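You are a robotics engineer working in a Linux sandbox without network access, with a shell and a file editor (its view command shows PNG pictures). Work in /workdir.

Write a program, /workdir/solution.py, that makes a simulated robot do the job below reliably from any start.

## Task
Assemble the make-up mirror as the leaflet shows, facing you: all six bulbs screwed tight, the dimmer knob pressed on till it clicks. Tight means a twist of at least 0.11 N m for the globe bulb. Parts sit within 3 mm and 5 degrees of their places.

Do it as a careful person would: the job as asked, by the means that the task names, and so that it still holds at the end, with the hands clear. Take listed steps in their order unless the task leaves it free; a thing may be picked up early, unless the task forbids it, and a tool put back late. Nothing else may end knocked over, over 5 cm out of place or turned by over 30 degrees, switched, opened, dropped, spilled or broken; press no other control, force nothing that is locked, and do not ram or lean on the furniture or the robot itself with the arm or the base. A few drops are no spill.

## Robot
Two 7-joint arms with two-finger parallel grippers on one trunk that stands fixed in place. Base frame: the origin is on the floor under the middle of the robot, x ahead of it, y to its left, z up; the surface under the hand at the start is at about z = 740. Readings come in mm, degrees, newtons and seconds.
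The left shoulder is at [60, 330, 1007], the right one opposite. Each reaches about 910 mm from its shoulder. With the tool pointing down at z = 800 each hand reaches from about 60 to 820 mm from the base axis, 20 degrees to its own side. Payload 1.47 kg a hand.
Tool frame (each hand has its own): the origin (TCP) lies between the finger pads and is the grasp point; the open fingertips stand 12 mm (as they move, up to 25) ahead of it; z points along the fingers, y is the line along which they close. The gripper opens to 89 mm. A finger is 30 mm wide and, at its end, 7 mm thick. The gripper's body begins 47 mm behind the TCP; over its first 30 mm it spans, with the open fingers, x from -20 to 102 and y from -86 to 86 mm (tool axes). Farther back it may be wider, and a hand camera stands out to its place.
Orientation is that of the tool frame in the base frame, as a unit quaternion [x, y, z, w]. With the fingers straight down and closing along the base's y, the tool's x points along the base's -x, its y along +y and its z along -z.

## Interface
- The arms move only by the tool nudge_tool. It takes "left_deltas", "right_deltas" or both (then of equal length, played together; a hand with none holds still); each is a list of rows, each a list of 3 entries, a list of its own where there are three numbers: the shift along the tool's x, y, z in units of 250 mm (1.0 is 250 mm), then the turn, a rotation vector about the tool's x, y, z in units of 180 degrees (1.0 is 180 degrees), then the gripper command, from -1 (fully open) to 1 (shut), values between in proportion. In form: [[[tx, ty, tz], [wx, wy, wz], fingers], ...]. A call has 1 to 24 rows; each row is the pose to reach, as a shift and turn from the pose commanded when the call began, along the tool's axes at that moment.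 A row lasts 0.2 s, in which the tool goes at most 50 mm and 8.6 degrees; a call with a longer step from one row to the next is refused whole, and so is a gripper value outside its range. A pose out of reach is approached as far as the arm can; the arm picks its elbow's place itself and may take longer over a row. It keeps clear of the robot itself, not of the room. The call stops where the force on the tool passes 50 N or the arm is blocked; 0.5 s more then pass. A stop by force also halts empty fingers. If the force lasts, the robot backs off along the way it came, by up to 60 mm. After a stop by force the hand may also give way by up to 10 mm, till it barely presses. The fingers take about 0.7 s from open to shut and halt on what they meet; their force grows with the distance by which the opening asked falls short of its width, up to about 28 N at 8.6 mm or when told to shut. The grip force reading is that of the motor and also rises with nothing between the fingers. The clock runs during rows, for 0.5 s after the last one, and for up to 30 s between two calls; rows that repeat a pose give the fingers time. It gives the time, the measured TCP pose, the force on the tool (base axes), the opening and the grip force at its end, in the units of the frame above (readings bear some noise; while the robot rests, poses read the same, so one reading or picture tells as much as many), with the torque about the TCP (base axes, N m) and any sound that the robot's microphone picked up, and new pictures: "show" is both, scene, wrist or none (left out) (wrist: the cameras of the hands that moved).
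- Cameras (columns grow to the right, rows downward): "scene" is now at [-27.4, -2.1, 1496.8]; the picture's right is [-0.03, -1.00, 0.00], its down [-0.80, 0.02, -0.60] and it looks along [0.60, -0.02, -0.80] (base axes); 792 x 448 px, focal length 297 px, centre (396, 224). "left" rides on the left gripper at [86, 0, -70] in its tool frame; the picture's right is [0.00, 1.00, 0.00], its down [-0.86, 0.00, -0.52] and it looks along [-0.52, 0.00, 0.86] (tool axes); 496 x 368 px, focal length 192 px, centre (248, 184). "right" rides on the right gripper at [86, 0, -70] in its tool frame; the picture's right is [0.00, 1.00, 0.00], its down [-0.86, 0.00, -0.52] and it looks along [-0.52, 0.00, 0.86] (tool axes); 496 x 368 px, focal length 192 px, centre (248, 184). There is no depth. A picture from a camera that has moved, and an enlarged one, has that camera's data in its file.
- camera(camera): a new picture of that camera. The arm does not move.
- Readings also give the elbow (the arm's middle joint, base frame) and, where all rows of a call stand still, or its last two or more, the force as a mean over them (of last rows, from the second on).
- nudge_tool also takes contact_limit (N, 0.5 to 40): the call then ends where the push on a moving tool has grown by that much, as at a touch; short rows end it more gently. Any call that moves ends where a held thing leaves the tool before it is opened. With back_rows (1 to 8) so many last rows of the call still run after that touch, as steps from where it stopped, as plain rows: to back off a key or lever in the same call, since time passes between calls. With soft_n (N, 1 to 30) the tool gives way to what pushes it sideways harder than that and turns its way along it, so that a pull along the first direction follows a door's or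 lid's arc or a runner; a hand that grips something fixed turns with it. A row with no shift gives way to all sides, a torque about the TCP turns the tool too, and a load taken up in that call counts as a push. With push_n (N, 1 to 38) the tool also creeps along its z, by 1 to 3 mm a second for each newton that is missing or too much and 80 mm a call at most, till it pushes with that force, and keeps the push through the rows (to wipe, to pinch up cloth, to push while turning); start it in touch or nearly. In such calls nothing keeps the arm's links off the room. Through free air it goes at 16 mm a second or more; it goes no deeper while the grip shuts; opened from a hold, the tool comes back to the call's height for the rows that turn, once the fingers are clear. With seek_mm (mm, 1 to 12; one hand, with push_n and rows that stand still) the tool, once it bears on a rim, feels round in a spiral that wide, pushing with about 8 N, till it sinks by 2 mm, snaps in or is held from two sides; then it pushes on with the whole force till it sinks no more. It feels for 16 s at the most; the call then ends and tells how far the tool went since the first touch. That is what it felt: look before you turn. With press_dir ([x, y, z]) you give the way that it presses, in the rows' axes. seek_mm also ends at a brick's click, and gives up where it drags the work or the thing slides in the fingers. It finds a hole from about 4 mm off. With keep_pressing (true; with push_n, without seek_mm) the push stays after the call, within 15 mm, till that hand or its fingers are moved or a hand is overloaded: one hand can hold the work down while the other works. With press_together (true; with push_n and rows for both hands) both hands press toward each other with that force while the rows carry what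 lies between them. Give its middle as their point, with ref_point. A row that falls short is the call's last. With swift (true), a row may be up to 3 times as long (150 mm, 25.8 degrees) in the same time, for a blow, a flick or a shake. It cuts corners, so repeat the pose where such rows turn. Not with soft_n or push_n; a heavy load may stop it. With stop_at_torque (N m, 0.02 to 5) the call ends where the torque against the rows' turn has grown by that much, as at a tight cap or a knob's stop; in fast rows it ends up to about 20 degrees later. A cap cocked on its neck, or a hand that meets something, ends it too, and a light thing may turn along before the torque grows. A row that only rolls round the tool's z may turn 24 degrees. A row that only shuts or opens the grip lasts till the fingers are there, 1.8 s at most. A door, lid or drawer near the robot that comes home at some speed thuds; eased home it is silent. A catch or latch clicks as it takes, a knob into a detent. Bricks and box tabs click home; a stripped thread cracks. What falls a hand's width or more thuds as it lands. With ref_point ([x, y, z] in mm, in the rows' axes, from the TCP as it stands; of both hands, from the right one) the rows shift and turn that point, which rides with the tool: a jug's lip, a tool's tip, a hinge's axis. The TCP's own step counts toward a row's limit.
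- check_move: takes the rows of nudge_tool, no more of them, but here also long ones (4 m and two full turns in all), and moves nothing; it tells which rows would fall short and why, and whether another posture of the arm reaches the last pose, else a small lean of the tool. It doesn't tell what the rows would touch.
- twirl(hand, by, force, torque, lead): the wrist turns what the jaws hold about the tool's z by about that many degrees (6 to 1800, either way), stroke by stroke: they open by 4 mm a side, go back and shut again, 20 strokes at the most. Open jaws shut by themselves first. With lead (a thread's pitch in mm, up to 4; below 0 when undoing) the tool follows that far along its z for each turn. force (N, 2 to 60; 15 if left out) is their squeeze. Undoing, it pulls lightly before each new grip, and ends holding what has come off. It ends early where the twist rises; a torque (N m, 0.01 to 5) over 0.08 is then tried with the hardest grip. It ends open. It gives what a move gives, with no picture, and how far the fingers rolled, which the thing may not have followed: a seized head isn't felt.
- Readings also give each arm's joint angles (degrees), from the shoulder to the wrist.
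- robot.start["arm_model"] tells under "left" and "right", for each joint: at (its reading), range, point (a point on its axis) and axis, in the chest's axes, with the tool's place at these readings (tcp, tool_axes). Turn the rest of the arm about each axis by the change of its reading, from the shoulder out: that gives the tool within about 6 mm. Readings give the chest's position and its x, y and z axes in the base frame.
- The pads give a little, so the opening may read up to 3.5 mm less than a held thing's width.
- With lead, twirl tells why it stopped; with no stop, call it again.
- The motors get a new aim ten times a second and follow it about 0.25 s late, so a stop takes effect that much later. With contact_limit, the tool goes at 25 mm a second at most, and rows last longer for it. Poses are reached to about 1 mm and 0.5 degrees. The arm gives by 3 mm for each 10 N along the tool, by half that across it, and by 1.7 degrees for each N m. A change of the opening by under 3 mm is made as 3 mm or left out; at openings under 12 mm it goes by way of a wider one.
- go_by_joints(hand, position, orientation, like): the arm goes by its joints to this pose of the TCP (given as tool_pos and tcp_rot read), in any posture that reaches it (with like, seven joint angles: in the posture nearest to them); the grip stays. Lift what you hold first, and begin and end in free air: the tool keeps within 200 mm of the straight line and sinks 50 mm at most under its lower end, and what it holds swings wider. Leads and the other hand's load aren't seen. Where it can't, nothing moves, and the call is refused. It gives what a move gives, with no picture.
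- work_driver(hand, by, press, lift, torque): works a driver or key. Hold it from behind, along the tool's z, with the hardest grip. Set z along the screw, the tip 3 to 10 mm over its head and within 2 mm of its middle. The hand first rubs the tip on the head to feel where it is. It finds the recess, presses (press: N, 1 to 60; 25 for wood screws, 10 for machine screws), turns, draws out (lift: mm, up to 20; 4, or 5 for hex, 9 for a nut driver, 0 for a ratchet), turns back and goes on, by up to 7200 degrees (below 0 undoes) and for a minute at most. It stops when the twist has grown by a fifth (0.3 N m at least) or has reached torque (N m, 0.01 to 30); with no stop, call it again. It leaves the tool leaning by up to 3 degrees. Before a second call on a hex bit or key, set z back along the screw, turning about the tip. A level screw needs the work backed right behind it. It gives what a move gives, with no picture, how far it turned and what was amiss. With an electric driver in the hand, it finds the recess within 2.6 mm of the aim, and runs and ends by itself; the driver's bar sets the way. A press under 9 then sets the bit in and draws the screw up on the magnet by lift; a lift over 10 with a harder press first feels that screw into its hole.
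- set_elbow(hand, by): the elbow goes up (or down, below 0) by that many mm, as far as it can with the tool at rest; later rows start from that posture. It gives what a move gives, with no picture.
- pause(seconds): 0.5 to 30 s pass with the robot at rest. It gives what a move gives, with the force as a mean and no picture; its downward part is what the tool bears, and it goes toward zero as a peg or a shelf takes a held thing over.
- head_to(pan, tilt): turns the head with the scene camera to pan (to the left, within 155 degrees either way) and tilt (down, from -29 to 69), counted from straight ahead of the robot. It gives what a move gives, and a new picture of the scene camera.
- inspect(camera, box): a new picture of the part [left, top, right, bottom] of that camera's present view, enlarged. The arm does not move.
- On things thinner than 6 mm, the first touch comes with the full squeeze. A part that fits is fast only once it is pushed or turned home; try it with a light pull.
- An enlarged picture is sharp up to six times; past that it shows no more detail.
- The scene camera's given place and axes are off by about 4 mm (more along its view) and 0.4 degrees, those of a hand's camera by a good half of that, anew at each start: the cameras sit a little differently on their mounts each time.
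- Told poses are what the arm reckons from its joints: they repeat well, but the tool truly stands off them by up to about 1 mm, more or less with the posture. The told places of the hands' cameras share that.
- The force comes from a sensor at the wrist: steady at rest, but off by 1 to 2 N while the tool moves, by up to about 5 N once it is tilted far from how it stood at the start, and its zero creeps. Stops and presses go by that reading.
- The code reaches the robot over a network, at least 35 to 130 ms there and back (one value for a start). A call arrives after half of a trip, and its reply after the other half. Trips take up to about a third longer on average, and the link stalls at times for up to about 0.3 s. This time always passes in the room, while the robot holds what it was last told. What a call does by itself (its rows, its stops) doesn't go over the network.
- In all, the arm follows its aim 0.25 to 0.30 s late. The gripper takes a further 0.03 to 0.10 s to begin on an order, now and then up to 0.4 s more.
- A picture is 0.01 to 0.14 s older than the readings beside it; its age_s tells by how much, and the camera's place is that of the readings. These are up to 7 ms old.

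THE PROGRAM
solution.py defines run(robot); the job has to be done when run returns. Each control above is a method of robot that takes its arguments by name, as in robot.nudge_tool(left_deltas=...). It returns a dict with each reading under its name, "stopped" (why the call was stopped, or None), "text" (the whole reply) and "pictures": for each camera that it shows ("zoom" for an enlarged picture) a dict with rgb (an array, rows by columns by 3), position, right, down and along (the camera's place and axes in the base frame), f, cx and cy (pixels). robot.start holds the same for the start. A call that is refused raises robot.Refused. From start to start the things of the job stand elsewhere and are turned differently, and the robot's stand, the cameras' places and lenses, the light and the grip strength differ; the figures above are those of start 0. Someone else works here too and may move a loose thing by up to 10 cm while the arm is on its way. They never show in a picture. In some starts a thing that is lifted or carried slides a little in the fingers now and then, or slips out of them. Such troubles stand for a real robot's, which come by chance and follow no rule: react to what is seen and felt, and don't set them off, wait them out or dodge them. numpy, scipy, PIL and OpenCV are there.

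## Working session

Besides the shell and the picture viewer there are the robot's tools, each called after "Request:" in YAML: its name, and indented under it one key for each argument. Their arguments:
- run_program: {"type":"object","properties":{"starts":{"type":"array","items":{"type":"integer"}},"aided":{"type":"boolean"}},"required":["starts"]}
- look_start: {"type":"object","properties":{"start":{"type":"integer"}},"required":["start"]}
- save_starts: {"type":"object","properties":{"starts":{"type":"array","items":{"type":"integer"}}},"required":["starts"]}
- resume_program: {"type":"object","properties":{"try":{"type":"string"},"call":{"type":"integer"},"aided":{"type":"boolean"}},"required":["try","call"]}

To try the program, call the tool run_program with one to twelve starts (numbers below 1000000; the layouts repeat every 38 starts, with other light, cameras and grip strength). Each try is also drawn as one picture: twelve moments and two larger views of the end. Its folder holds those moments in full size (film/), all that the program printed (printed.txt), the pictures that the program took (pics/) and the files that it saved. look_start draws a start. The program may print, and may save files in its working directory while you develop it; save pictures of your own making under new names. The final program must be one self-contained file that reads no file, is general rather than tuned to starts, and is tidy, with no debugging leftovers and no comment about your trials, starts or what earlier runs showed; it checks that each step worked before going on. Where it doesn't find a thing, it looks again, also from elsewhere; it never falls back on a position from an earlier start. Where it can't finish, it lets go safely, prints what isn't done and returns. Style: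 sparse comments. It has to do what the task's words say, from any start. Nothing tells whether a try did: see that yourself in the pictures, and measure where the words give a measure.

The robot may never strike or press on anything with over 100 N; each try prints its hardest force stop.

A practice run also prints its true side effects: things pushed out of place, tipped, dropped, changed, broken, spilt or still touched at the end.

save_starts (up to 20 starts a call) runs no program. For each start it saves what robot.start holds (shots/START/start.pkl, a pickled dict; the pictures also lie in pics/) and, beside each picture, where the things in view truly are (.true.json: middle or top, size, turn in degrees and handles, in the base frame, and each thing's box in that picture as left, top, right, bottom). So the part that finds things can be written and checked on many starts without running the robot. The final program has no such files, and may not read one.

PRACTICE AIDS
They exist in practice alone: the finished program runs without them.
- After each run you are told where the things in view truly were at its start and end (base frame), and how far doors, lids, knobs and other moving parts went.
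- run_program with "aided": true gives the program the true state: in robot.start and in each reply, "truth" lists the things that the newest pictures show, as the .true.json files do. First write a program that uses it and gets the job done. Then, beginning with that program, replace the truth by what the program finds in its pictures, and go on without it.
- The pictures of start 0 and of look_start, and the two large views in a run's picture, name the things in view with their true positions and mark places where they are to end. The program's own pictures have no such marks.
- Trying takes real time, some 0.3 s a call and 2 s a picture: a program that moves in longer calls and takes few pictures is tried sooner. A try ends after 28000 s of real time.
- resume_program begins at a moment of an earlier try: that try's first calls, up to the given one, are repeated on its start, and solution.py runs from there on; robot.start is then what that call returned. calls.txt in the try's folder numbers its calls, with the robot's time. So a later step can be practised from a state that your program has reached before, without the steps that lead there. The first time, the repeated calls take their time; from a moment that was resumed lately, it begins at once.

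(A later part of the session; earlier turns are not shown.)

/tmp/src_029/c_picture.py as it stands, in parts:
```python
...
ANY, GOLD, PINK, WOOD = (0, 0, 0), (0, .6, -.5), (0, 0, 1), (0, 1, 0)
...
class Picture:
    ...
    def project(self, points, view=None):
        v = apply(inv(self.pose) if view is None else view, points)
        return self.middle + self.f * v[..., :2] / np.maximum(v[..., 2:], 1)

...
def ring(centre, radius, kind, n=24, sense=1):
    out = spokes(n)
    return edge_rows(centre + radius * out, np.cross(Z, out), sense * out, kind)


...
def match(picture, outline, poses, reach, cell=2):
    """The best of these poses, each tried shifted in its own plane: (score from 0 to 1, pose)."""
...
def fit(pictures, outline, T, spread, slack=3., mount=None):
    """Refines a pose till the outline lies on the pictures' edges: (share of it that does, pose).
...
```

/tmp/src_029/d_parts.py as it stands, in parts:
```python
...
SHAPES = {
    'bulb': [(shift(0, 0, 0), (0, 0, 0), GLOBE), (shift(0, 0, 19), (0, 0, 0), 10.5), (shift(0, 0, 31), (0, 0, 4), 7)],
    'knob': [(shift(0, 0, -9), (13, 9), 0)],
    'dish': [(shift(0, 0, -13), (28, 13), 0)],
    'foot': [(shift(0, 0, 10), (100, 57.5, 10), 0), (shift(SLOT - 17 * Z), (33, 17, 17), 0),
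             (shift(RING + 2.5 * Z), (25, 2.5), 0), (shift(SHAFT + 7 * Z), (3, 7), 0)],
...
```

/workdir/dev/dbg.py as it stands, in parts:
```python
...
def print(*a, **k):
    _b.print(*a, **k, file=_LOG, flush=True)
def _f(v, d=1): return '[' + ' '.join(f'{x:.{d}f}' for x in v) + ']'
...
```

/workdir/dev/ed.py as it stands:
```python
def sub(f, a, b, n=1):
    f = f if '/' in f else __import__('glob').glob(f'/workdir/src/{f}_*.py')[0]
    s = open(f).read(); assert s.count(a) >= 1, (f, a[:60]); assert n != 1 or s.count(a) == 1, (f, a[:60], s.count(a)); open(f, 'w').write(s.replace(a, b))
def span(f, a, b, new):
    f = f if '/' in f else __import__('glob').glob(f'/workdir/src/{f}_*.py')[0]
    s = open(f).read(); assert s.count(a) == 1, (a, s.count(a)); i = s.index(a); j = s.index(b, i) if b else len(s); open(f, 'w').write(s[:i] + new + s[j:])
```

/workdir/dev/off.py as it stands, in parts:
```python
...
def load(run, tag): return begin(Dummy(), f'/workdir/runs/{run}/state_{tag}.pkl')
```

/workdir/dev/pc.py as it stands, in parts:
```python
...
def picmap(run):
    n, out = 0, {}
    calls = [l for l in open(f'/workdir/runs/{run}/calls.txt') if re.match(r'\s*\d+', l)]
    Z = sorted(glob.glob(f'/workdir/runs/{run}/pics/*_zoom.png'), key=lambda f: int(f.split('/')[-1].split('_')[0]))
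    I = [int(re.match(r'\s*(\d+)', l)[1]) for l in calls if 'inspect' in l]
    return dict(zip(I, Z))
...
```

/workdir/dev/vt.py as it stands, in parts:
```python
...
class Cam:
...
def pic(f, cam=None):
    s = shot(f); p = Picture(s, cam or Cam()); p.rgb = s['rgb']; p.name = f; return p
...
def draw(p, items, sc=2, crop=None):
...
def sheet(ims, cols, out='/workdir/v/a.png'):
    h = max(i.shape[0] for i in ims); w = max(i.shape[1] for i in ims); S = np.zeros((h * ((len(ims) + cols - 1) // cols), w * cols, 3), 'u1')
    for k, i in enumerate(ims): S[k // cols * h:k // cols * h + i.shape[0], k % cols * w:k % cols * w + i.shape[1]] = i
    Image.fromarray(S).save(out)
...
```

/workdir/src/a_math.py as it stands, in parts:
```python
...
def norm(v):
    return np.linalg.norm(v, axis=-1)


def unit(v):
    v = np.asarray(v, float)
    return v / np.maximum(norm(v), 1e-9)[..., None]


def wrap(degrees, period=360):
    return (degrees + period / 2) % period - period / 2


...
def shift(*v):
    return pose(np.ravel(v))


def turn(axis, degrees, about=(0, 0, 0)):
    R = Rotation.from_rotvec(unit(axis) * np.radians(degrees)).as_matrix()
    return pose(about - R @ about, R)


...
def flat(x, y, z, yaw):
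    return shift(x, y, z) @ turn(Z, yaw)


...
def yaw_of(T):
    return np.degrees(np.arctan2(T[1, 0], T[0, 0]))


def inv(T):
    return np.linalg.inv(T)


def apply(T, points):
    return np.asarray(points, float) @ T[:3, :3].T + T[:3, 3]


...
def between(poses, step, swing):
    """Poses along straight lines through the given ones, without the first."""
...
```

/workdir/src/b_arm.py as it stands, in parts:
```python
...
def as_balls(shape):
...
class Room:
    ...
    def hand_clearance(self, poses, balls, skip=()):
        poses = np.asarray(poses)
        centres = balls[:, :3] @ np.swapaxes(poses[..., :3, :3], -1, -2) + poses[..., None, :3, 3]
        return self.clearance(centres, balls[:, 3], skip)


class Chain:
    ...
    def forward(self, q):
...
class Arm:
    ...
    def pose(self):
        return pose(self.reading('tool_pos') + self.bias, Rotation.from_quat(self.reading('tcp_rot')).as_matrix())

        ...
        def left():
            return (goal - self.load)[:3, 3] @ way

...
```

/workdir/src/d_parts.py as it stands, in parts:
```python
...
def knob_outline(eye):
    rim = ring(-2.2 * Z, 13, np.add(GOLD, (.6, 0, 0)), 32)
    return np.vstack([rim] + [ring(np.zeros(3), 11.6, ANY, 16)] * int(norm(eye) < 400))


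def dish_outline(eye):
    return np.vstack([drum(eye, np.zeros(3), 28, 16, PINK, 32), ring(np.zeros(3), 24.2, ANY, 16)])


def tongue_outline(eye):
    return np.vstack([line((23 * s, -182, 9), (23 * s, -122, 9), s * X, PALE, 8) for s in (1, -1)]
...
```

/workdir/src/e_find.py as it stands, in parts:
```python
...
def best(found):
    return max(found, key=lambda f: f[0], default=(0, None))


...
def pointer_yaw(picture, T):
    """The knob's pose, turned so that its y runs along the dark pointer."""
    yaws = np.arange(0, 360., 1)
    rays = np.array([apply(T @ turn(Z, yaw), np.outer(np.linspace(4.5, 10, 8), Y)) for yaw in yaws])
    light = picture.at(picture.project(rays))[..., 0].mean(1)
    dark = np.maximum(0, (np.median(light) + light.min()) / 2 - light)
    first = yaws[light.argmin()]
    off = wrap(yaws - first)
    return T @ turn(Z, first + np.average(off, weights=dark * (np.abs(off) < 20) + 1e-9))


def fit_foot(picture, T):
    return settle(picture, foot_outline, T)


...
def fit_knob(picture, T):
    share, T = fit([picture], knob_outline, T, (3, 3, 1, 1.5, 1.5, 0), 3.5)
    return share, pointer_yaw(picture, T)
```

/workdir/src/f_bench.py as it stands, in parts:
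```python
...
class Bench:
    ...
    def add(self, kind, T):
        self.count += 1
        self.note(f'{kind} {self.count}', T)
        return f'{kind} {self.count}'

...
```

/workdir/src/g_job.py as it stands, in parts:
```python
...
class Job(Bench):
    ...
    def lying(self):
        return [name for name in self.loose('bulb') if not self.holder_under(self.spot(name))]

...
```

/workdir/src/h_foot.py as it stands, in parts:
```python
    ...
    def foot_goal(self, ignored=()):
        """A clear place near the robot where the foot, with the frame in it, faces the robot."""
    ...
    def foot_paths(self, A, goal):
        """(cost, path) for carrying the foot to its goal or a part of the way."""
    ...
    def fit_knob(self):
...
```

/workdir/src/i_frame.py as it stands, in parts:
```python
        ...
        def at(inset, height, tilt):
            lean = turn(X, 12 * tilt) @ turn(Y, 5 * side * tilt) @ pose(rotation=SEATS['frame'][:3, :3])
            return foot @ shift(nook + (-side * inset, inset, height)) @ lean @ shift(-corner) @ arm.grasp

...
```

View /workdir/runs/030_start6/film.png

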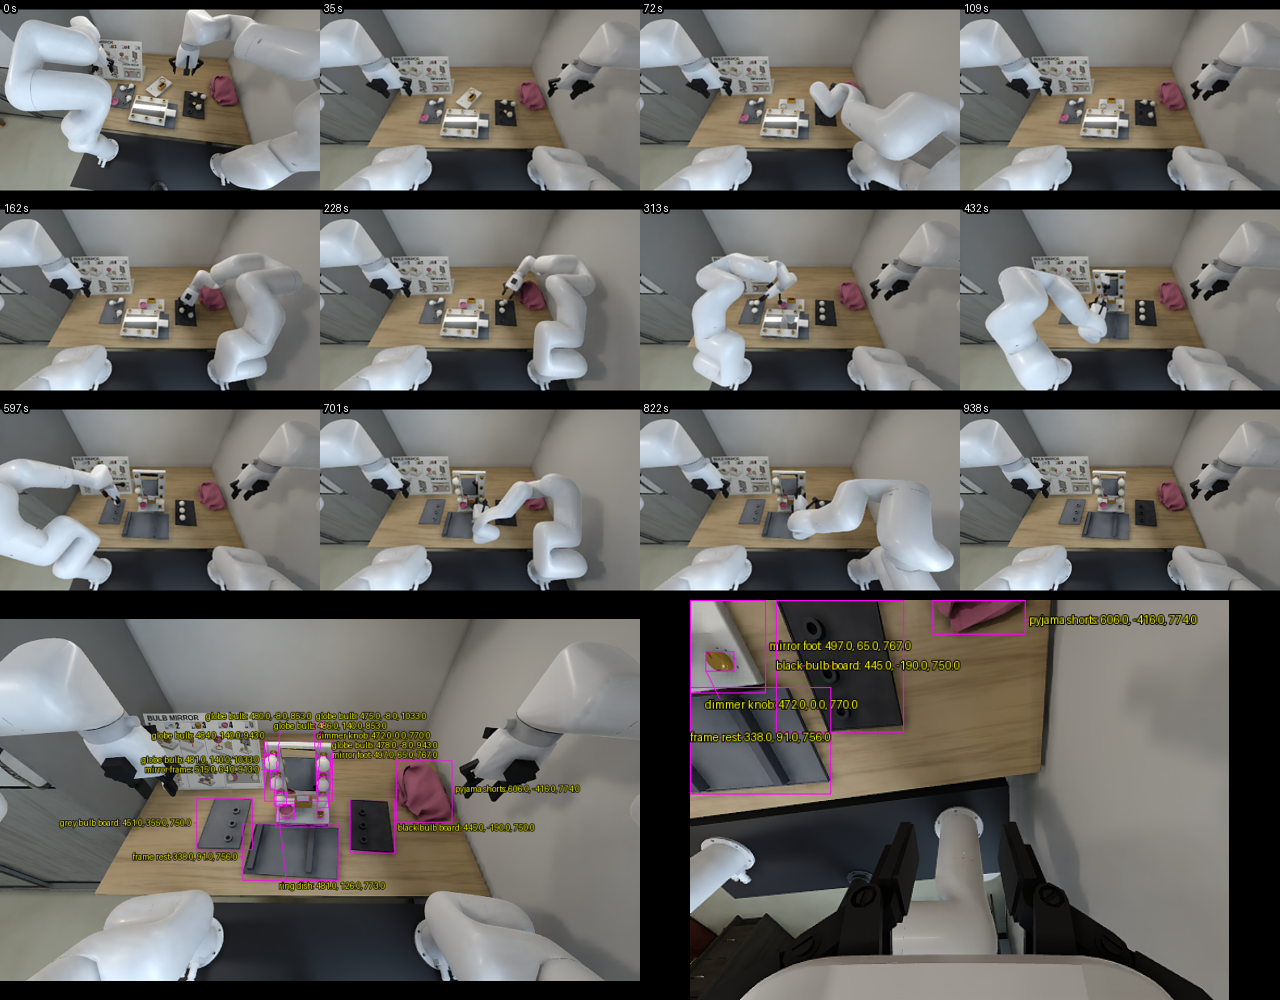

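```bash
cd /workdir && cat dev/off.py dev/simx.py dev/pc.py; sed -n 30,42p runs/030_start6/calls.txt | cut -c1-250; ls runs/030_start6/pics | head -30
```

```text
"""offline: load a saved job state"""
exec(open('/workdir/dev/vt.py').read())
exec(open('/workdir/dev/dbg.py').read())
class Dummy:
    class Refused(Exception): pass
    start = {}
def load(run, tag): return begin(Dummy(), f'/workdir/runs/{run}/state_{tag}.pkl')
import os; os.environ.setdefault('STOP', '1')
exec(open('/workdir/dev/sim.py').read().split("if __name__ == '__main__':\n    for s in sys")[0])
def top(job, hands=(), k=1.2, out='/workdir/v/a.png'):
    im = np.full((int(620 * k), int(1100 * k), 3), 255, 'u1'); t = job.table
    px = lambda p: (int((t[1] + 550 - p[1]) * k), int((t[0] + 620 - p[0]) * k))
    for n, bs in job.room.things.items():
        if n in ('mast', 'table', 'walls'): continue
        for T, half, r in bs:
            if len(half) == 3 and not r:
                P = apply(T, np.array([(a, b, c) for a in (-1, 1) for b in (-1, 1) for c in (-1, 1)]) * half); cv2.polylines(im, [cv2.convexHull(np.array([px(p) for p in P]))], True, (0, 0, 0))
            else: cv2.circle(im, px(T[:3, 3]), int((r or half[0]) * k), (0, 0, 200) if n.startswith('bulb') else (0, 0, 0))
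        if n.startswith('bulb'): cv2.putText(im, n[5:] + f' z{job.spot(n)[2]:.0f}', px(job.spot(n)), 0, .4, (200, 0, 0))
    for P, w in hands:
        for b in hand_balls(w): cv2.circle(im, px(apply(P, b[:3])), int(b[3] * k), (0, 160, 0))
    Image.fromarray(im).save(out); return im
def nearest(job, poses, width, skip=()):
    G = {n: job.room.hand_clearance(poses, hand_balls(width), set(job.room.things) - {n}).min() for n in job.room.things if n not in skip}
    return [(n, round(float(g), 1)) for n, g in sorted(G.items(), key=lambda x: x[1])[:4]]
"""call number -> picture file of a whole try"""
import glob, re
def picmap(run):
    n, out = 0, {}
    calls = [l for l in open(f'/workdir/runs/{run}/calls.txt') if re.match(r'\s*\d+', l)]
    Z = sorted(glob.glob(f'/workdir/runs/{run}/pics/*_zoom.png'), key=lambda f: int(f.split('/')[-1].split('_')[0]))
    I = [int(re.match(r'\s*(\d+)', l)[1]) for l in calls if 'inspect' in l]
    return dict(zip(I, Z))
if __name__ == '__main__':
    import sys
    from PIL import Image
    m = picmap(sys.argv[1]); ims = [Image.open(m[int(c)]).resize((496, 368)) for c in sys.argv[2:]]; w = min(3, len(ims))
    S = Image.new('RGB', (496 * w, 368 * ((len(ims) + w - 1) // w)))
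    for i, im in enumerate(ims): S.paste(im, (i % w * 496, i // w * 368))
    S.save('/workdir/v/a.png')
30 42.4 s inspect
31 43.4 s nudge_tool
32 45.6 s nudge_tool
33 47.2 s nudge_tool
34 48.5 s nudge_tool
35 53.9 s nudge_tool
36 55.3 s nudge_tool
37 56.1 s nudge_tool
38 58.7 s nudge_tool
39 59.7 s nudge_tool
40 60.9 s nudge_tool
41 63.1 s nudge_tool
42 63.2 s inspect
000_left.json
000_left.png
000_right.json
000_right.png
000_scene.json
000_scene.png
001_scene.json
001_scene.png
005_zoom.json
005_zoom.png
006_zoom.json
006_zoom.png
007_zoom.json
007_zoom.png
008_zoom.json
008_zoom.png
009_zoom.json
009_zoom.png
012_zoom.json
012_zoom.png
014_zoom.json
014_zoom.png
016_zoom.json
016_zoom.png
020_zoom.json
020_zoom.png
023_zoom.json
023_zoom.png
025_zoom.json
025_zoom.png
```

```bash
cd /workdir && cat > dev/w1.py <<'E'
import os; os.environ['FAKE']='1'
exec(open('/workdir/dev/off.py').read())
job = load('030_start6', 'c27')
job.stand = job.foot_goal(job.lying()); goal = job.stand = job.foot_goal()
A = job.places['foot']; print(goal[:3,3], A[:3,3], yaw_of(A), job.table)
c, path = job.foot_paths(A, goal)[0]
for T in path: print(T[:3,3], yaw_of(T))
G = inv(A) @ pose((558.9,63.8,789.5))
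P = between(path[:-1], 15, 6)
body = as_balls(SHAPES['foot'])
for i,T in enumerate(P):
    g = {n: job.room.hand_clearance(T, body, set(job.room.things) - {n}) for n in job.room.things if n not in ('foot','table')}
    print(i+1, T[:3,3], round(yaw_of(T)), (T@G)[:3,3], [(n, round(float(v),1)) for n,v in sorted(g.items(), key=lambda x:x[1])[:3]])
for n,T in job.places.items(): print(n, T[:3,3], yaw_of(T))
E
python3 dev/w1.py
```

```text
[510.47  66.   740.  ] [575.    87.5  739.94] 145.2313553496196 [185.  86. 740.]
[575.    87.5  748.94] 145.2313553496196
[552.74  76.75 748.97] 145.2313553496196
[552.74  76.75 748.97] -152.38432232519023
[552.74  76.75 748.97] -90.00000000000001
[510.47  66.   749.  ] -89.99999999999999
[510.47  66.   740.  ] -89.99999999999999
1 [563.87  82.12 748.96] 145 [547.77  58.43 798.51] [('frame', 19.0), ('rest', 19.7), ('board 1', 97.6)]
2 [552.74  76.75 748.97] 145 [536.63  53.05 798.53] [('rest', 9.4), ('frame', 9.9), ('board 1', 102.9)]
3 [552.74  76.75 748.97] 151 [539.05  51.58 798.53] [('rest', 9.2), ('frame', 9.7), ('board 1', 107.9)]
4 [552.74  76.75 748.97] 157 [541.61  50.35 798.53] [('rest', 10.0), ('frame', 10.4), ('board 1', 113.8)]
5 [552.74  76.75 748.97] 162 [544.27  49.38 798.53] [('rest', 11.7), ('frame', 11.8), ('leaflet', 117.0)]
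6 [552.74  76.75 748.97] 168 [547.02  48.67 798.53] [('frame', 14.1), ('rest', 14.3), ('leaflet', 113.6)]
7 [552.74  76.75 748.97] 174 [549.82  48.25 798.53] [('frame', 17.3), ('rest', 17.9), ('leaflet', 108.8)]
8 [552.74  76.75 748.97] 179 [552.65  48.1  798.53] [('frame', 17.9), ('rest', 18.6), ('leaflet', 102.4)]
9 [552.74  76.75 748.97] -175 [555.48  48.23 798.53] [('frame', 14.5), ('rest', 14.8), ('leaflet', 93.5)]
10 [552.74  76.75 748.97] -169 [558.29  48.64 798.53] [('rest', 12.0), ('frame', 12.1), ('leaflet', 85.2)]
11 [552.74  76.75 748.97] -164 [561.04  49.33 798.53] [('rest', 10.2), ('frame', 10.5), ('leaflet', 77.8)]
12 [552.74  76.75 748.97] -158 [563.71  50.28 798.53] [('rest', 9.3), ('frame', 9.8), ('leaflet', 71.7)]
13 [552.74  76.75 748.97] -152 [566.27  51.49 798.53] [('rest', 9.3), ('frame', 9.8), ('leaflet', 67.3)]
14 [552.74  76.75 748.97] -147 [568.7   52.96 798.53] [('rest', 10.2), ('frame', 10.6), ('leaflet', 64.9)]
15 [552.74  76.75 748.97] -141 [570.97  54.65 798.53] [('rest', 12.1), ('frame', 12.2), ('leaflet', 64.6)]
16 [552.74  76.75 748.97] -135 [573.07  56.56 798.53] [('frame', 14.6), ('rest', 14.9), ('leaflet', 66.5)]
17 [552.74  76.75 748.97] -130 [574.96  58.67 798.53] [('frame', 18.0), ('rest', 18.7), ('leaflet', 70.4)]
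18 [552.74  76.75 748.97] -124 [576.64  60.95 798.53] [('frame', 22.3), ('rest', 23.4), ('leaflet', 74.0)]
19 [552.74  76.75 748.97] -118 [578.09  63.39 798.53] [('frame', 27.6), ('rest', 28.9), ('leaflet', 76.3)]
20 [552.74  76.75 748.97] -113 [579.28  65.96 798.53] [('frame', 33.7), ('rest', 35.2), ('leaflet', 76.2)]
21 [552.74  76.75 748.97] -107 [580.22  68.64 798.53] [('frame', 40.6), ('rest', 42.3), ('leaflet', 74.2)]
22 [552.74  76.75 748.97] -101 [580.89  71.39 798.53] [('frame', 48.2), ('rest', 50.1), ('leaflet', 70.8)]
23 [552.74  76.75 748.97] -96 [581.28  74.2  798.53] [('frame', 56.6), ('rest', 58.5), ('leaflet', 66.7)]
24 [552.74  76.75 748.97] -90 [581.39  77.03 798.53] [('frame', 55.6), ('rest', 57.6), ('leaflet', 64.7)]
25 [538.65  73.17 748.98] -90 [567.3   73.45 798.54] [('frame', 42.0), ('rest', 43.9), ('leaflet', 73.9)]
26 [524.56  69.58 748.99] -90 [553.21  69.87 798.55] [('frame', 28.7), ('rest', 30.1), ('leaflet', 84.3)]
27 [510.47  66.   749.  ] -90 [539.12  66.28 798.56] [('frame', 16.1), ('rest', 16.6), ('board 5', 81.1)]
frame [340.47 125.29 780.94] -3.118276746403359
foot [575.    87.5  739.94] 145.2313553496196
board 1 [455.52 354.57 747.94] 0.16366030207759996
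holder 2 [380.61 324.36 760.95] 0.0
holder 3 [440.61 324.53 760.94] 0.0
holder 4 [500.61 324.7  760.93] 0.0
board 5 [ 445.86 -188.95  747.93] -3.6855370584837224
holder 6 [ 372.94 -154.19  760.94] 0.0
holder 7 [ 432.82 -158.05  760.94] 0.0
holder 8 [ 492.7  -161.9   760.93] 0.0
knob [ 440.11 -187.33  765.99] 4.127768238984632e-09
dish [381.72 392.65 774.  ] -2.6923308703877317e-09
leaflet [618.   446.82 740.  ] 2.0000000000000004
rest [340.47 125.29 780.94] -3.118276746403359
bulb 15 [ 412.08 -215.37  768.  ] -26.56505117707799
bulb 16 [ 505.79 -255.24  768.  ] -26.56505117707799
bulb 17 [540.24 305.58 768.  ] -26.56505117707799
bulb 18 [ 521.76 -193.43  768.  ] -26.56505117707799
bulb 19 [509.8  368.86 768.  ] -26.56505117707799
bulb 20 [424.04 295.08 768.  ] -26.56505117707799
```

```bash
cd /workdir && grep -E '^#(2[89]|3[0-9]|4[01]) ' runs/030_start6/log.txt | cut -c1-220; cat >> dev/w1.py <<'E'
import re
for l in open('/workdir/runs/030_start6/log.txt'):
    m = re.match(r'#(3[3-9]|40) .*q=\[([^]]*)\]', l)
    if m:
        q = np.radians([float(x) for x in m[2].split()]); T = job.left.chain.forward(q[None])[0][0]
        print(m[1], T[:3,3], T[:3,2], yaw_of(T))
print(np.degrees(job.left.chain.limits))
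E
python3 dev/w1.py | tail -16
```

```text
#28 t=41.4 go_b L  p=[558.3 63.0 861.0] F=[0.3 0.1 0.6] T=[-0.01 0.04 0.00] op=88.8 q=[28 24 0 103 0 53 -6] 
#29 t=42.4 nudg2 L  p=[559.3 64.8 859.7] F=[0.2 0.0 0.1] T=[-0.02 0.03 0.01] op=44.4 q=[28 25 0 103 0 53 -7] 
#31 t=43.4 nudg1 L  p=[557.6 64.2 821.2] F=[0.1 0.3 0.0] T=[-0.05 0.03 0.00] op=44.4 q=[28 28 0 104 -0 48 -6] 
#32 t=45.6 nudg8 L contact_limit=5 p=[558.0 64.6 789.2] F=[0.4 -0.1 0.3] T=[0.00 0.06 0.01] op=44.4 q=[28 31 0 105 -0 44 -6] 
#33 t=47.2 nudg1 L  p=[558.9 63.8 789.5] F=[0.2 -0.4 0.4] T=[-0.20 -0.33 0.03] op=34.0 q=[28 31 0 105 -0 44 -6] 
#34 t=48.5 nudg3 L  p=[558.0 65.1 797.3] F=[-0.5 0.1 -10.3] T=[-0.22 0.15 0.03] op=34.0 q=[27 30 0 105 0 45 -7] 
#35 t=53.9 nudg24 L  p=[584.7 74.2 807.1] F=[0.4 -0.2 6.1] T=[-0.20 0.44 -1.06] op=36.4 q=[45 34 -22 100 16 48 104] 
#36 t=55.3 nudg4 L  p=[549.9 70.6 806.3] F=[10.0 4.8 13.1] T=[-0.10 -0.15 -0.15] op=34.0 q=[51 30 -25 109 16 44 109] 
#37 t=56.1 nudg1 L  p=[545.2 67.5 805.6] F=[15.2 4.6 21.5] T=[0.16 -0.31 0.21] op=34.0 q=[51 29 -24 109 16 44 108] 
#38 t=58.7 nudg10 L  p=[539.5 64.2 793.2] F=[15.5 3.4 24.3] T=[0.07 -0.39 0.17] op=34.0 q=[50 30 -23 110 17 43 107] 
#39 t=59.7 nudg1 L  p=[531.0 64.7 782.7] F=[6.4 1.9 12.8] T=[0.00 -0.48 0.15] op=49.6 q=[51 31 -23 111 18 43 107] 
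#40 t=60.9 nudg3 L  p=[523.9 65.8 834.0] F=[-0.2 0.4 0.2] T=[-0.06 -0.01 -0.01] op=47.6 q=[52 25 -24 109 14 52 109] 
#41 t=63.1 nudg7 L  p=[491.7 33.8 885.1] F=[0.9 -0.6 -0.4] T=[0.09 0.08 0.13] op=88.8 q=[71 24 -28 106 -22 62 115] 
bulb 20 [424.04 295.08 768.  ] -26.56505117707799
33 [559.27  64.52 791.96] [ 0. -0. -1.] -33.974747058833046
34 [563.27  73.56 800.5 ] [ 0. -0. -1.] -33.9748349713439
35 [586.26  73.44 809.73] [ 0.02 -0.   -1.  ] 88.17406344152006
36 [547.15  73.49 800.08] [ 0.02  0.01 -1.  ] 91.57427118032766
37 [544.05  62.25 807.14] [ 0.02 -0.01 -1.  ] 89.70481486567428
38 [538.38  66.7  791.57] [ 0.   -0.01 -1.  ] 89.75560479816703
39 [524.5   64.66 776.72] [-0.03  0.   -1.  ] 89.69445180056319
40 [516.39  59.66 832.29] [-0.06  0.01 -1.  ] 88.29690280310808
[[-175.  175.]
 [-116.  118.]
 [-175.  175.]
 [  -3.  181.]
 [-175.  175.]
 [ -95.  178.]
 [-175.  175.]]
```

```bash
cd /workdir && python3 dev/pc.py 030_start6 58 63 65 96 50 53 && cat dev/vt.py | head -50
```

```text
"""offline vision test helpers"""
import os; os.environ['FAKE']='1'; os.environ['OMP_NUM_THREADS']='1'
import glob, json, re, time, pickle
from PIL import Image
exec(''.join(open(f).read() for f in sorted(glob.glob('/workdir/src/*.py'))))
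np.set_printoptions(precision=2, suppress=True, linewidth=200)
class Cam:
    def __init__(s): s.mount = np.zeros(6)
def shot(f):
    p = json.load(open(f.replace('.png', '.json'))); p['rgb'] = np.array(Image.open(f).convert('RGB')); return p
def pic(f, cam=None):
    s = shot(f); p = Picture(s, cam or Cam()); p.rgb = s['rgb']; p.name = f; return p
def zooms(d): return sorted(glob.glob(d + '/pics/*_zoom.png'))
def draw(p, items, sc=2, crop=None):
    im = cv2.resize(p.rgb, None, fx=sc, fy=sc, interpolation=cv2.INTER_CUBIC); U = []
    for outline, T in items:
        e, u, n = p.trace(outline(p.eye(T)), T); U.append(u)
        for a, b in zip(u, n):
            q = ((a + .5) * sc - .5); cv2.circle(im, tuple((q * 8).astype(int)), 8, (0, 255, 255), -1, cv2.LINE_AA, 3)
    if crop and len(np.vstack(U)):
        U = np.vstack(U) * sc; c = (U.min(0) + U.max(0)) / 2; im = cv2.getRectSubPix(im, (crop, crop), tuple(map(float, c)))
    return im
def sheet(ims, cols, out='/workdir/v/a.png'):
    h = max(i.shape[0] for i in ims); w = max(i.shape[1] for i in ims); S = np.zeros((h * ((len(ims) + cols - 1) // cols), w * cols, 3), 'u1')
    for k, i in enumerate(ims): S[k // cols * h:k // cols * h + i.shape[0], k % cols * w:k % cols * w + i.shape[1]] = i
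    Image.fromarray(S).save(out)
def label(im, t): im = np.ascontiguousarray(im); cv2.putText(im, t, (3, 14), 0, .45, (255, 255, 0), 1, cv2.LINE_AA); return im
def survey(d):
    """scene overview, calibration pictures and close-ups of an e9 run"""
    Z_ = zooms(d); T = json.load(open(d + '/truth.json')); names = [l.split(None, 2)[2].strip() for l in open(d + '/log.txt') if l.startswith('PIC')]
    st = int(d.split('start')[-1]); cams = {'left': Cam(), 'right': Cam()}; out = dict(truth=T, cal={'left': [], 'right': []}, close=[], cams=cams, scene=[f for f in Z_[:4]])
    c = [t for t in T if t['name'] == 'mirror frame'][0]; k = 4
    nl = sum(1 for n in names if 'foot' not in n and json.loads(n[n.index('['):])[1] > c['centre'][1])
    for h, ns in (('left', names[:nl]), ('right', names[nl:])):
        out['cal'][h] = [pic(f, cams[h]) for f in Z_[k:k + 3]]; k += 3
        for n in ns:
            cc = json.loads(n[n.index('['):]); out['close'].append(([t for t in T if t['centre'] == cc][0], pic(Z_[k], cams[h]))); k += 1
    out['F'] = flat(*c['centre'][:2], 781, c['yaw']) @ shift(0, 31, 0); return out
def misses(p, outline, T, window=1.5):
    """signed edge misses in mm (outward +), edges"""
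    edges, u, normals = p.trace(outline(p.eye(T)), T); k = p.f / apply(inv(p.pose) @ T, edges[:, :3])[:, 2]
    m, b = p.edges_near(u, normals, edges[:, 9:], max(3, window * k.mean()))
    return m / k, b, edges
def tune(make, x0, cases, steps, rounds=2):
    """cases(outline) -> [(picture, T)]; coordinate search on robust miss"""
    def cost(x):
        o = make(*x); m = np.concatenate([misses(p, o, T)[0] for p, T in cases(o)]); return np.mean(1 - np.exp(-(m / .5) ** 2)), np.median(np.abs(m))
    x = np.array(x0, float); best = cost(x)
    for r in range(rounds):
        for i in range(len(x)):
```

View /workdir/v/a.png

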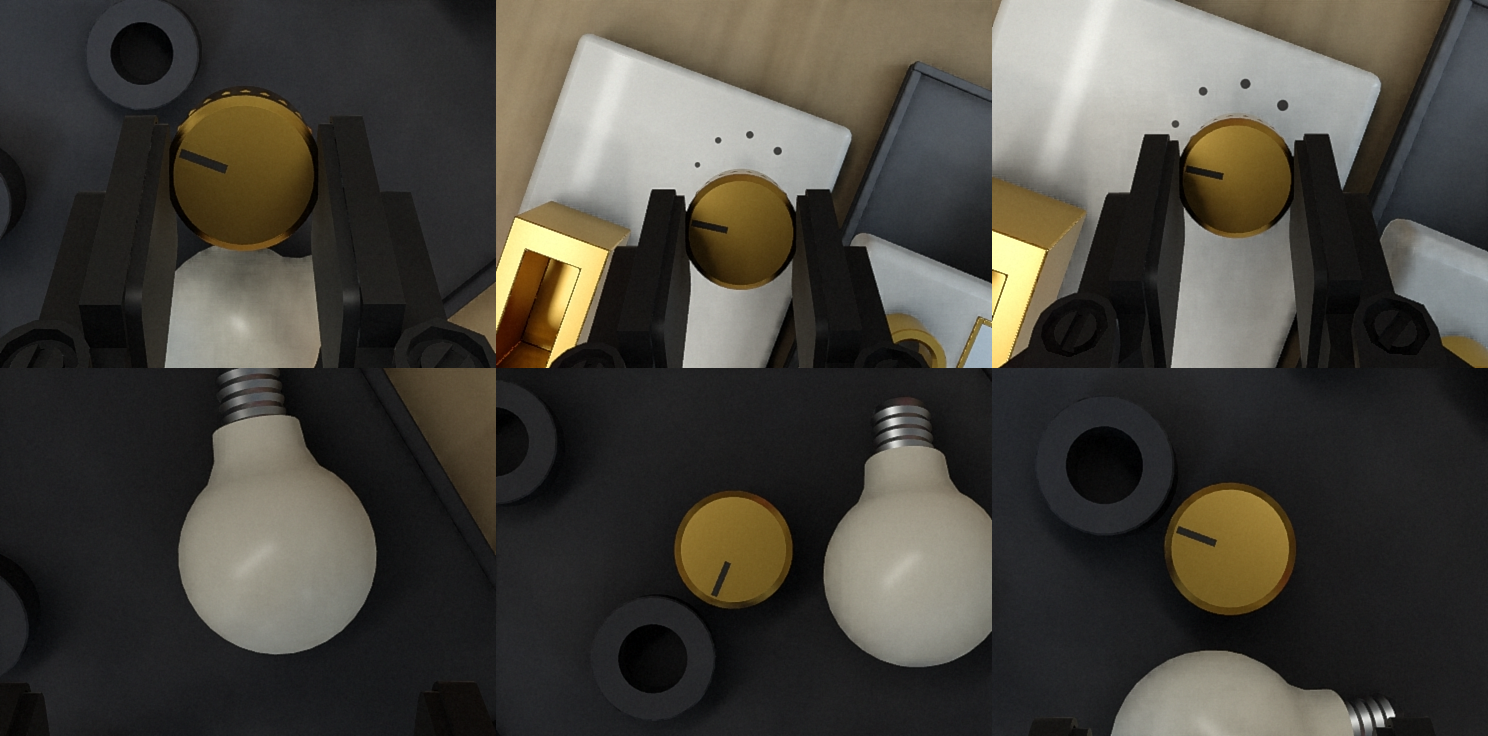

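```bash
cd /workdir && cat > dev/w2.py <<'E'
exec(open('/workdir/dev/vt.py').read())
exec(open('/workdir/dev/pc.py').read().split("if __name__")[0])
def cases(what):
    for run in sorted(os.path.basename(d) for d in glob.glob('/workdir/runs/0[23]*_start*')):
        f = f'/workdir/runs/{run}/log.txt'
        if not os.path.exists(f): continue
        L = open(f).read(); M = re.findall(r'mount \[([^]]*)\]', L)
        if len(M) < 2 or not L.startswith('#1 t=1'): continue
        pm = picmap(run)
        for m in re.finditer(r'check_hold (\w+)\n.*\n\s+%s at \[([^]]*)\] err \[([^]]*)\] yaw ([-\d.]+)/([-\d.]+) .*\(#(\d+)\)' % what, L):
            cam = Cam(); cam.mount = np.array(M[m[1] == 'right'].split(), float)
            c = np.array(m[2].split(), float); e = np.array(m[3].split(), float)
            yield run, m[6], pic(pm[int(m[6])], cam), flat(*(c + (9 if what == 'knob' else 13) * Z), float(m[4])), c - e, float(m[5])
if __name__ == '__main__':
    def new(eye):
        return np.vstack([ring(-2.2 * Z, 13, GOLD, 32), ring(np.zeros(3), 11.6, ANY, 16)])
    def new2(eye):
        return np.vstack([ring(-2.2 * Z, 13, ANY, 32), ring(np.zeros(3), 11.6, ANY, 16)])
    ims = []
    for run, n, p, T, c, yaw in cases('knob'):
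        out = []
        for o in (knob_outline, new, new2):
            s, F = fit([p], o, T, (3, 3, 1, 1.5, 1.5, 0), 3.5); F = pointer_yaw(p, F)
            out.append(f'{s:.2f} {_f(apply(F, -9 * Z) - c) if 0 else np.round(apply(F, -9 * Z) - c, 1)} {wrap(yaw_of(F) - yaw):.1f}')
        print(run, n, ' | '.join(out)); ims.append(draw(p, [(new2, F)], 1, 260))
    sheet(ims, 6)
E
python3 dev/w2.py
```

```text
029_start1 56 0.60 [-0.  -1.2 -0.4] 2.4 | 0.56 [-0.  -1.1 -0.2] 2.4 | 0.81 [-0.1 -1.4 -0.4] 3.7
029_start1 61 0.50 [ 0.4 -1.8 -0.9] 2.0 | 0.50 [ 0.3 -1.7 -0.7] 2.0 | 0.81 [ 0.3 -2.  -1. ] 3.1
029_start2 59 0.73 [-0.9  0.  -0.1] 2.0 | 0.60 [-0.9  0.2  0.3] 2.6 | 0.73 [-0.9  0.   0.2] 3.7
029_start2 64 0.58 [-1.  -0.1 -0.1] 2.0 | 0.54 [-1.  -0.   0.1] 2.5 | 0.73 [-0.9 -0.3 -0. ] 3.9
030_start1 54 0.60 [ 0.1 -0.4 -0.1] 1.5 | 0.56 [ 0.1 -0.3  0.2] 2.1 | 0.71 [ 0.2 -0.7 -0.1] 3.6
030_start1 58 0.54 [-0.7 -1.1 -0.9] 1.5 | 0.54 [-0.7 -1.  -0.7] 2.0 | 0.71 [-0.6 -1.3 -0.9] 3.0
030_start11 94 0.65 [-0.6  0.3 -0.4] -0.0 | 0.62 [-0.6  0.3 -0.2] 0.8 | 0.73 [-1.1  0.5 -0.6] 1.8
030_start11 99 0.65 [ 0.6  0.4 -0.1] -0.2 | 0.50 [0.7 0.3 0.2] 1.4 | 0.71 [1.  0.2 0. ] 2.1
030_start3 65 0.65 [ 0.5 -0.8  0.1] 1.7 | 0.67 [ 0.4 -1.2  0.2] -0.4 | 0.71 [ 0.6 -0.6  0.1] 3.0
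030_start3 70 0.52 [ 1.2 -1.1 -0.4] 0.9 | 0.60 [ 1.3 -1.1 -0.3] 1.0 | 0.73 [ 1.4 -1.5 -0.5] 2.5
030_start6 58 0.67 [-0.3 -0.4 -0.3] -0.5 | 0.67 [-0.1 -0.2  0. ] 1.1 | 0.88 [-0.3 -0.4 -0.3] -0.4
030_start6 65 0.44 [ 0.4 -1.   0.2] -2.0 | 0.67 [ 0.1 -1.  -0.2] -1.3 | 0.81 [ 0.  -1.  -0.4] -1.1
```

View /workdir/v/a.png

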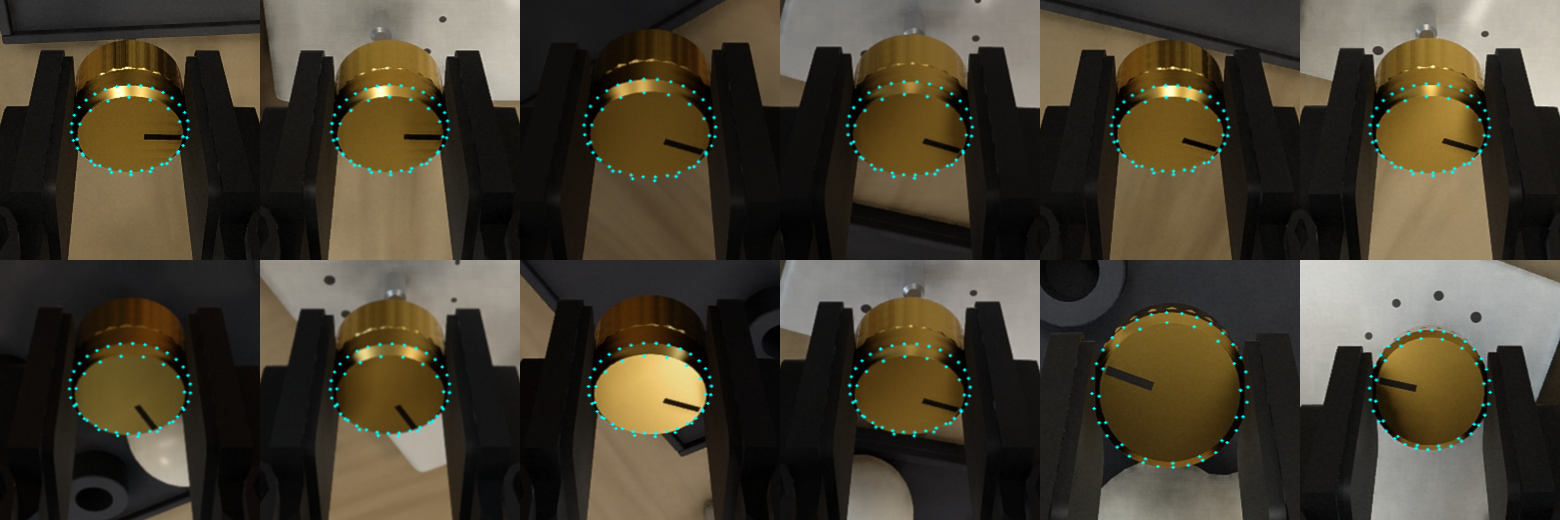

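```bash
cd /workdir && cat dev/ed.py && python3 - <<'E'
exec(open('dev/ed.py').read())
sub('d_parts', '''    rim = ring(-2.2 * Z, 13, np.add(GOLD, (.6, 0, 0)), 32)
    return np.vstack([rim] + [ring(np.zeros(3), 11.6, ANY, 16)] * int(norm(eye) < 400))
''', '''    rim = ring(-2.2 * Z, 13, np.add(GOLD, (.6, 0, 0)), 32)
    return np.vstack([rim] + [ring(np.zeros(3), 11.6, ANY, 16)] * int(norm(eye) < 400))


def chamfer_outline(eye):
    """The knob seen from close by, over any ground."""
    rim = ring(-2.2 * Z, 13, ANY, 24)
    return np.vstack([rim[(rim[:, 6:9] + .6 * Z) @ unit(eye) > .2], ring(np.zeros(3), 11.6, ANY, 32)])
''')
span('e_find', "    yaws = np.arange(0, 360., 1)", "def fit_foot", '''    along, across = np.linspace(4.5, 10, 12), np.linspace(-2.2, 2.2, 23)
    T = min((T @ turn(Z, yaw) for yaw in range(0, 360, 3)),
            key=lambda K: picture.at(picture.project(apply(K, np.outer(along, Y))))[..., 0].sum())
    light = picture.at(picture.project(apply(T, along[:, None, None] * Y + across[:, None] * X)), True).sum(-1)
    dark = np.maximum(0, (light[:, [0, -1]].min(1) + light.min(1))[:, None] / 2 - light) + 1e-6
    slope = np.polyfit(along, dark @ across / dark.sum(1), 1)[0]
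    return T @ turn(Z, -np.degrees(np.clip(slope, -.15, .15)))


''')
sub('e_find', "    share, T = fit([picture], knob_outline, T, (3, 3, 1, 1.5, 1.5, 0), 3.5)\n", 
"""    guesses = T, match(picture, chamfer_outline, [T], 9, .6)[1]
    share, T = best(fit([picture], chamfer_outline, guess, (3, 3, 1, 1.5, 1.5, 0), 1.5) for guess in guesses)
""")
E
cat > dev/w3.py <<'E'
__name__ = 'x'
exec(open('/workdir/dev/w2.py').read())
ims = []
rng = np.random.default_rng(0)
for run, n, p, T, c, yaw in cases('knob'):
    out = []
    for d in (0, 2, 4):
        s, F = fit_knob(p, T @ shift(rng.normal(0, 1, 3) * (d, d, d / 3)))
        out.append(f'{s:.2f} {np.round(apply(F, -9 * Z) - c, 1)} {wrap(yaw_of(F) - yaw):.1f}')
    print(run, n, ' | '.join(out)); ims.append(draw(p, [(chamfer_outline, F)], 1, 260))
sheet(ims, 6)
E
python3 dev/w3.py
```

```text
def sub(f, a, b, n=1):
    f = f if '/' in f else __import__('glob').glob(f'/workdir/src/{f}_*.py')[0]
    s = open(f).read(); assert s.count(a) >= 1, (f, a[:60]); assert n != 1 or s.count(a) == 1, (f, a[:60], s.count(a)); open(f, 'w').write(s.replace(a, b))
def span(f, a, b, new):
    f = f if '/' in f else __import__('glob').glob(f'/workdir/src/{f}_*.py')[0]
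    s = open(f).read(); assert s.count(a) == 1, (a, s.count(a)); i = s.index(a); j = s.index(b, i) if b else len(s); open(f, 'w').write(s[:i] + new + s[j:])
029_start1 56 0.60 [-0.  -1.2 -0.4] 2.4 | 0.60 [-0.  -1.1 -0.3] 2.5 | 0.25 [ 0.8 -4.3 -1.6] 18.4Traceback (most recent call last):
  File "<stdin>", line 2, in <module>
  File "<string>", line 2, in sub
IndexError: list index out of range
Traceback (most recent call last):
  File "/workdir/dev/w3.py", line 10, in <module>
    print(run, n, ' | '.join(out)); ims.append(draw(p, [(chamfer_outline, F)], 1, 260))
                                                         ^^^^^^^^^^^^^^^
NameError: name 'chamfer_outline' is not defined. Did you mean: 'frame_outline'?
```

```bash
cd /workdir && python3 - <<'E'
exec(open('dev/ed.py').read())
sub('d', '''    return np.vstack([rim] + [ring(np.zeros(3), 11.6, ANY, 16)] * int(norm(eye) < 400))
''', '''    return np.vstack([rim] + [ring(np.zeros(3), 11.6, ANY, 16)] * int(norm(eye) < 400))


def chamfer_outline(eye):
    """The knob seen from close by, over any ground."""
    rim = ring(-2.2 * Z, 13, ANY, 24)
    return np.vstack([rim[(rim[:, 6:9] + .6 * Z) @ unit(eye) > .2], ring(np.zeros(3), 11.6, ANY, 32)])
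''')
span('e', "    yaws = np.arange(0, 360., 1)", "def fit_foot", '''    along, across = np.linspace(4.5, 10, 12), np.linspace(-2.2, 2.2, 23)
    T = min((T @ turn(Z, yaw) for yaw in range(0, 360, 3)),
            key=lambda K: picture.at(picture.project(apply(K, np.outer(along, Y))))[..., 0].sum())
    light = picture.at(picture.project(apply(T, along[:, None, None] * Y + across[:, None] * X)), True).sum(-1)
    dark = np.maximum(0, (light[:, [0, -1]].min(1) + light.min(1))[:, None] / 2 - light) + 1e-6
    slope = np.polyfit(along, dark @ across / dark.sum(1), 1)[0]
    return T @ turn(Z, -np.degrees(np.clip(slope, -.15, .15)))


''')
sub('e', "    share, T = fit([picture], knob_outline, T, (3, 3, 1, 1.5, 1.5, 0), 3.5)\n", 
"""    guesses = T, match(picture, chamfer_outline, [T], 9, .6)[1]
    share, T = best(fit([picture], chamfer_outline, guess, (3, 3, 1, 1.5, 1.5, 0), 1.5) for guess in guesses)
""")
E
python3 dev/w3.py
```

```text
029_start1 56 0.91 [-0.  -0.9 -0.7] -0.3 | 0.91 [-0.  -0.8 -0.6] -0.3 | 0.89 [-0.1 -1.4 -1.1] -0.1
029_start1 61 0.87 [ 0.3 -1.4 -1.1] 0.5 | 0.89 [ 0.3 -1.8 -1.5] 0.6 | 0.89 [ 0.3 -1.6 -1.3] 0.5
029_start2 59 0.85 [-0.7  0.4 -0.1] -0.1 | 0.85 [-0.6  0.5  0. ] -0.1 | 0.83 [-0.9  0.  -0.5] 0.0
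029_start2 64 0.85 [-1.1  0.2 -0.2] 0.6 | 0.87 [-1.1  0.2 -0.3] 0.6 | 0.89 [-1.1  0.4 -0. ] 0.6
030_start1 54 0.85 [ 0.1 -0.2 -0.4] -0.0 | 0.85 [-0.   0.3  0.1] -0.3 | 0.85 [ 0.1 -0.  -0.2] -0.1
030_start1 58 0.78 [-0.8 -0.9 -1.2] 0.3 | 0.83 [-0.8 -0.7 -1.1] 0.3 | 0.80 [-0.9 -0.4 -0.7] 0.2
030_start11 94 0.81 [-0.6  0.3 -0.5] -0.0 | 0.81 [-0.7  0.4 -0.7] 0.0 | 0.74 [ 0.5 -0.5  0.8] -0.3
030_start11 99 0.83 [ 0.7  0.5 -0.2] -0.4 | 0.83 [ 0.5  0.6 -0. ] -0.4 | 0.85 [0.2 0.7 0.2] -0.5
030_start3 65 0.83 [ 0.2 -1.2  0.1] 0.0 | 0.83 [ 0.  -1.6  0.4] -0.1 | 0.83 [ 0.1 -1.3  0.2] 0.0
030_start3 70 0.80 [ 1.1 -1.  -0.5] 0.0 | 0.85 [ 1.  -0.9 -0.3] 0.1 | 0.83 [0.8 0.1 0.6] -0.1
030_start6 58 0.80 [-0.3 -0.4 -0.6] -0.2 | 0.80 [-0.3 -0.4 -0.3] -0.2 | 0.84 [-0.4 -0.5 -1.3] -0.1
030_start6 65 0.75 [ 0.  -1.  -0.4] 0.5 | 0.75 [ 0.  -1.1 -0.1] 0.6 | 0.75 [ 0.1 -1.1 -0. ] 0.7
```

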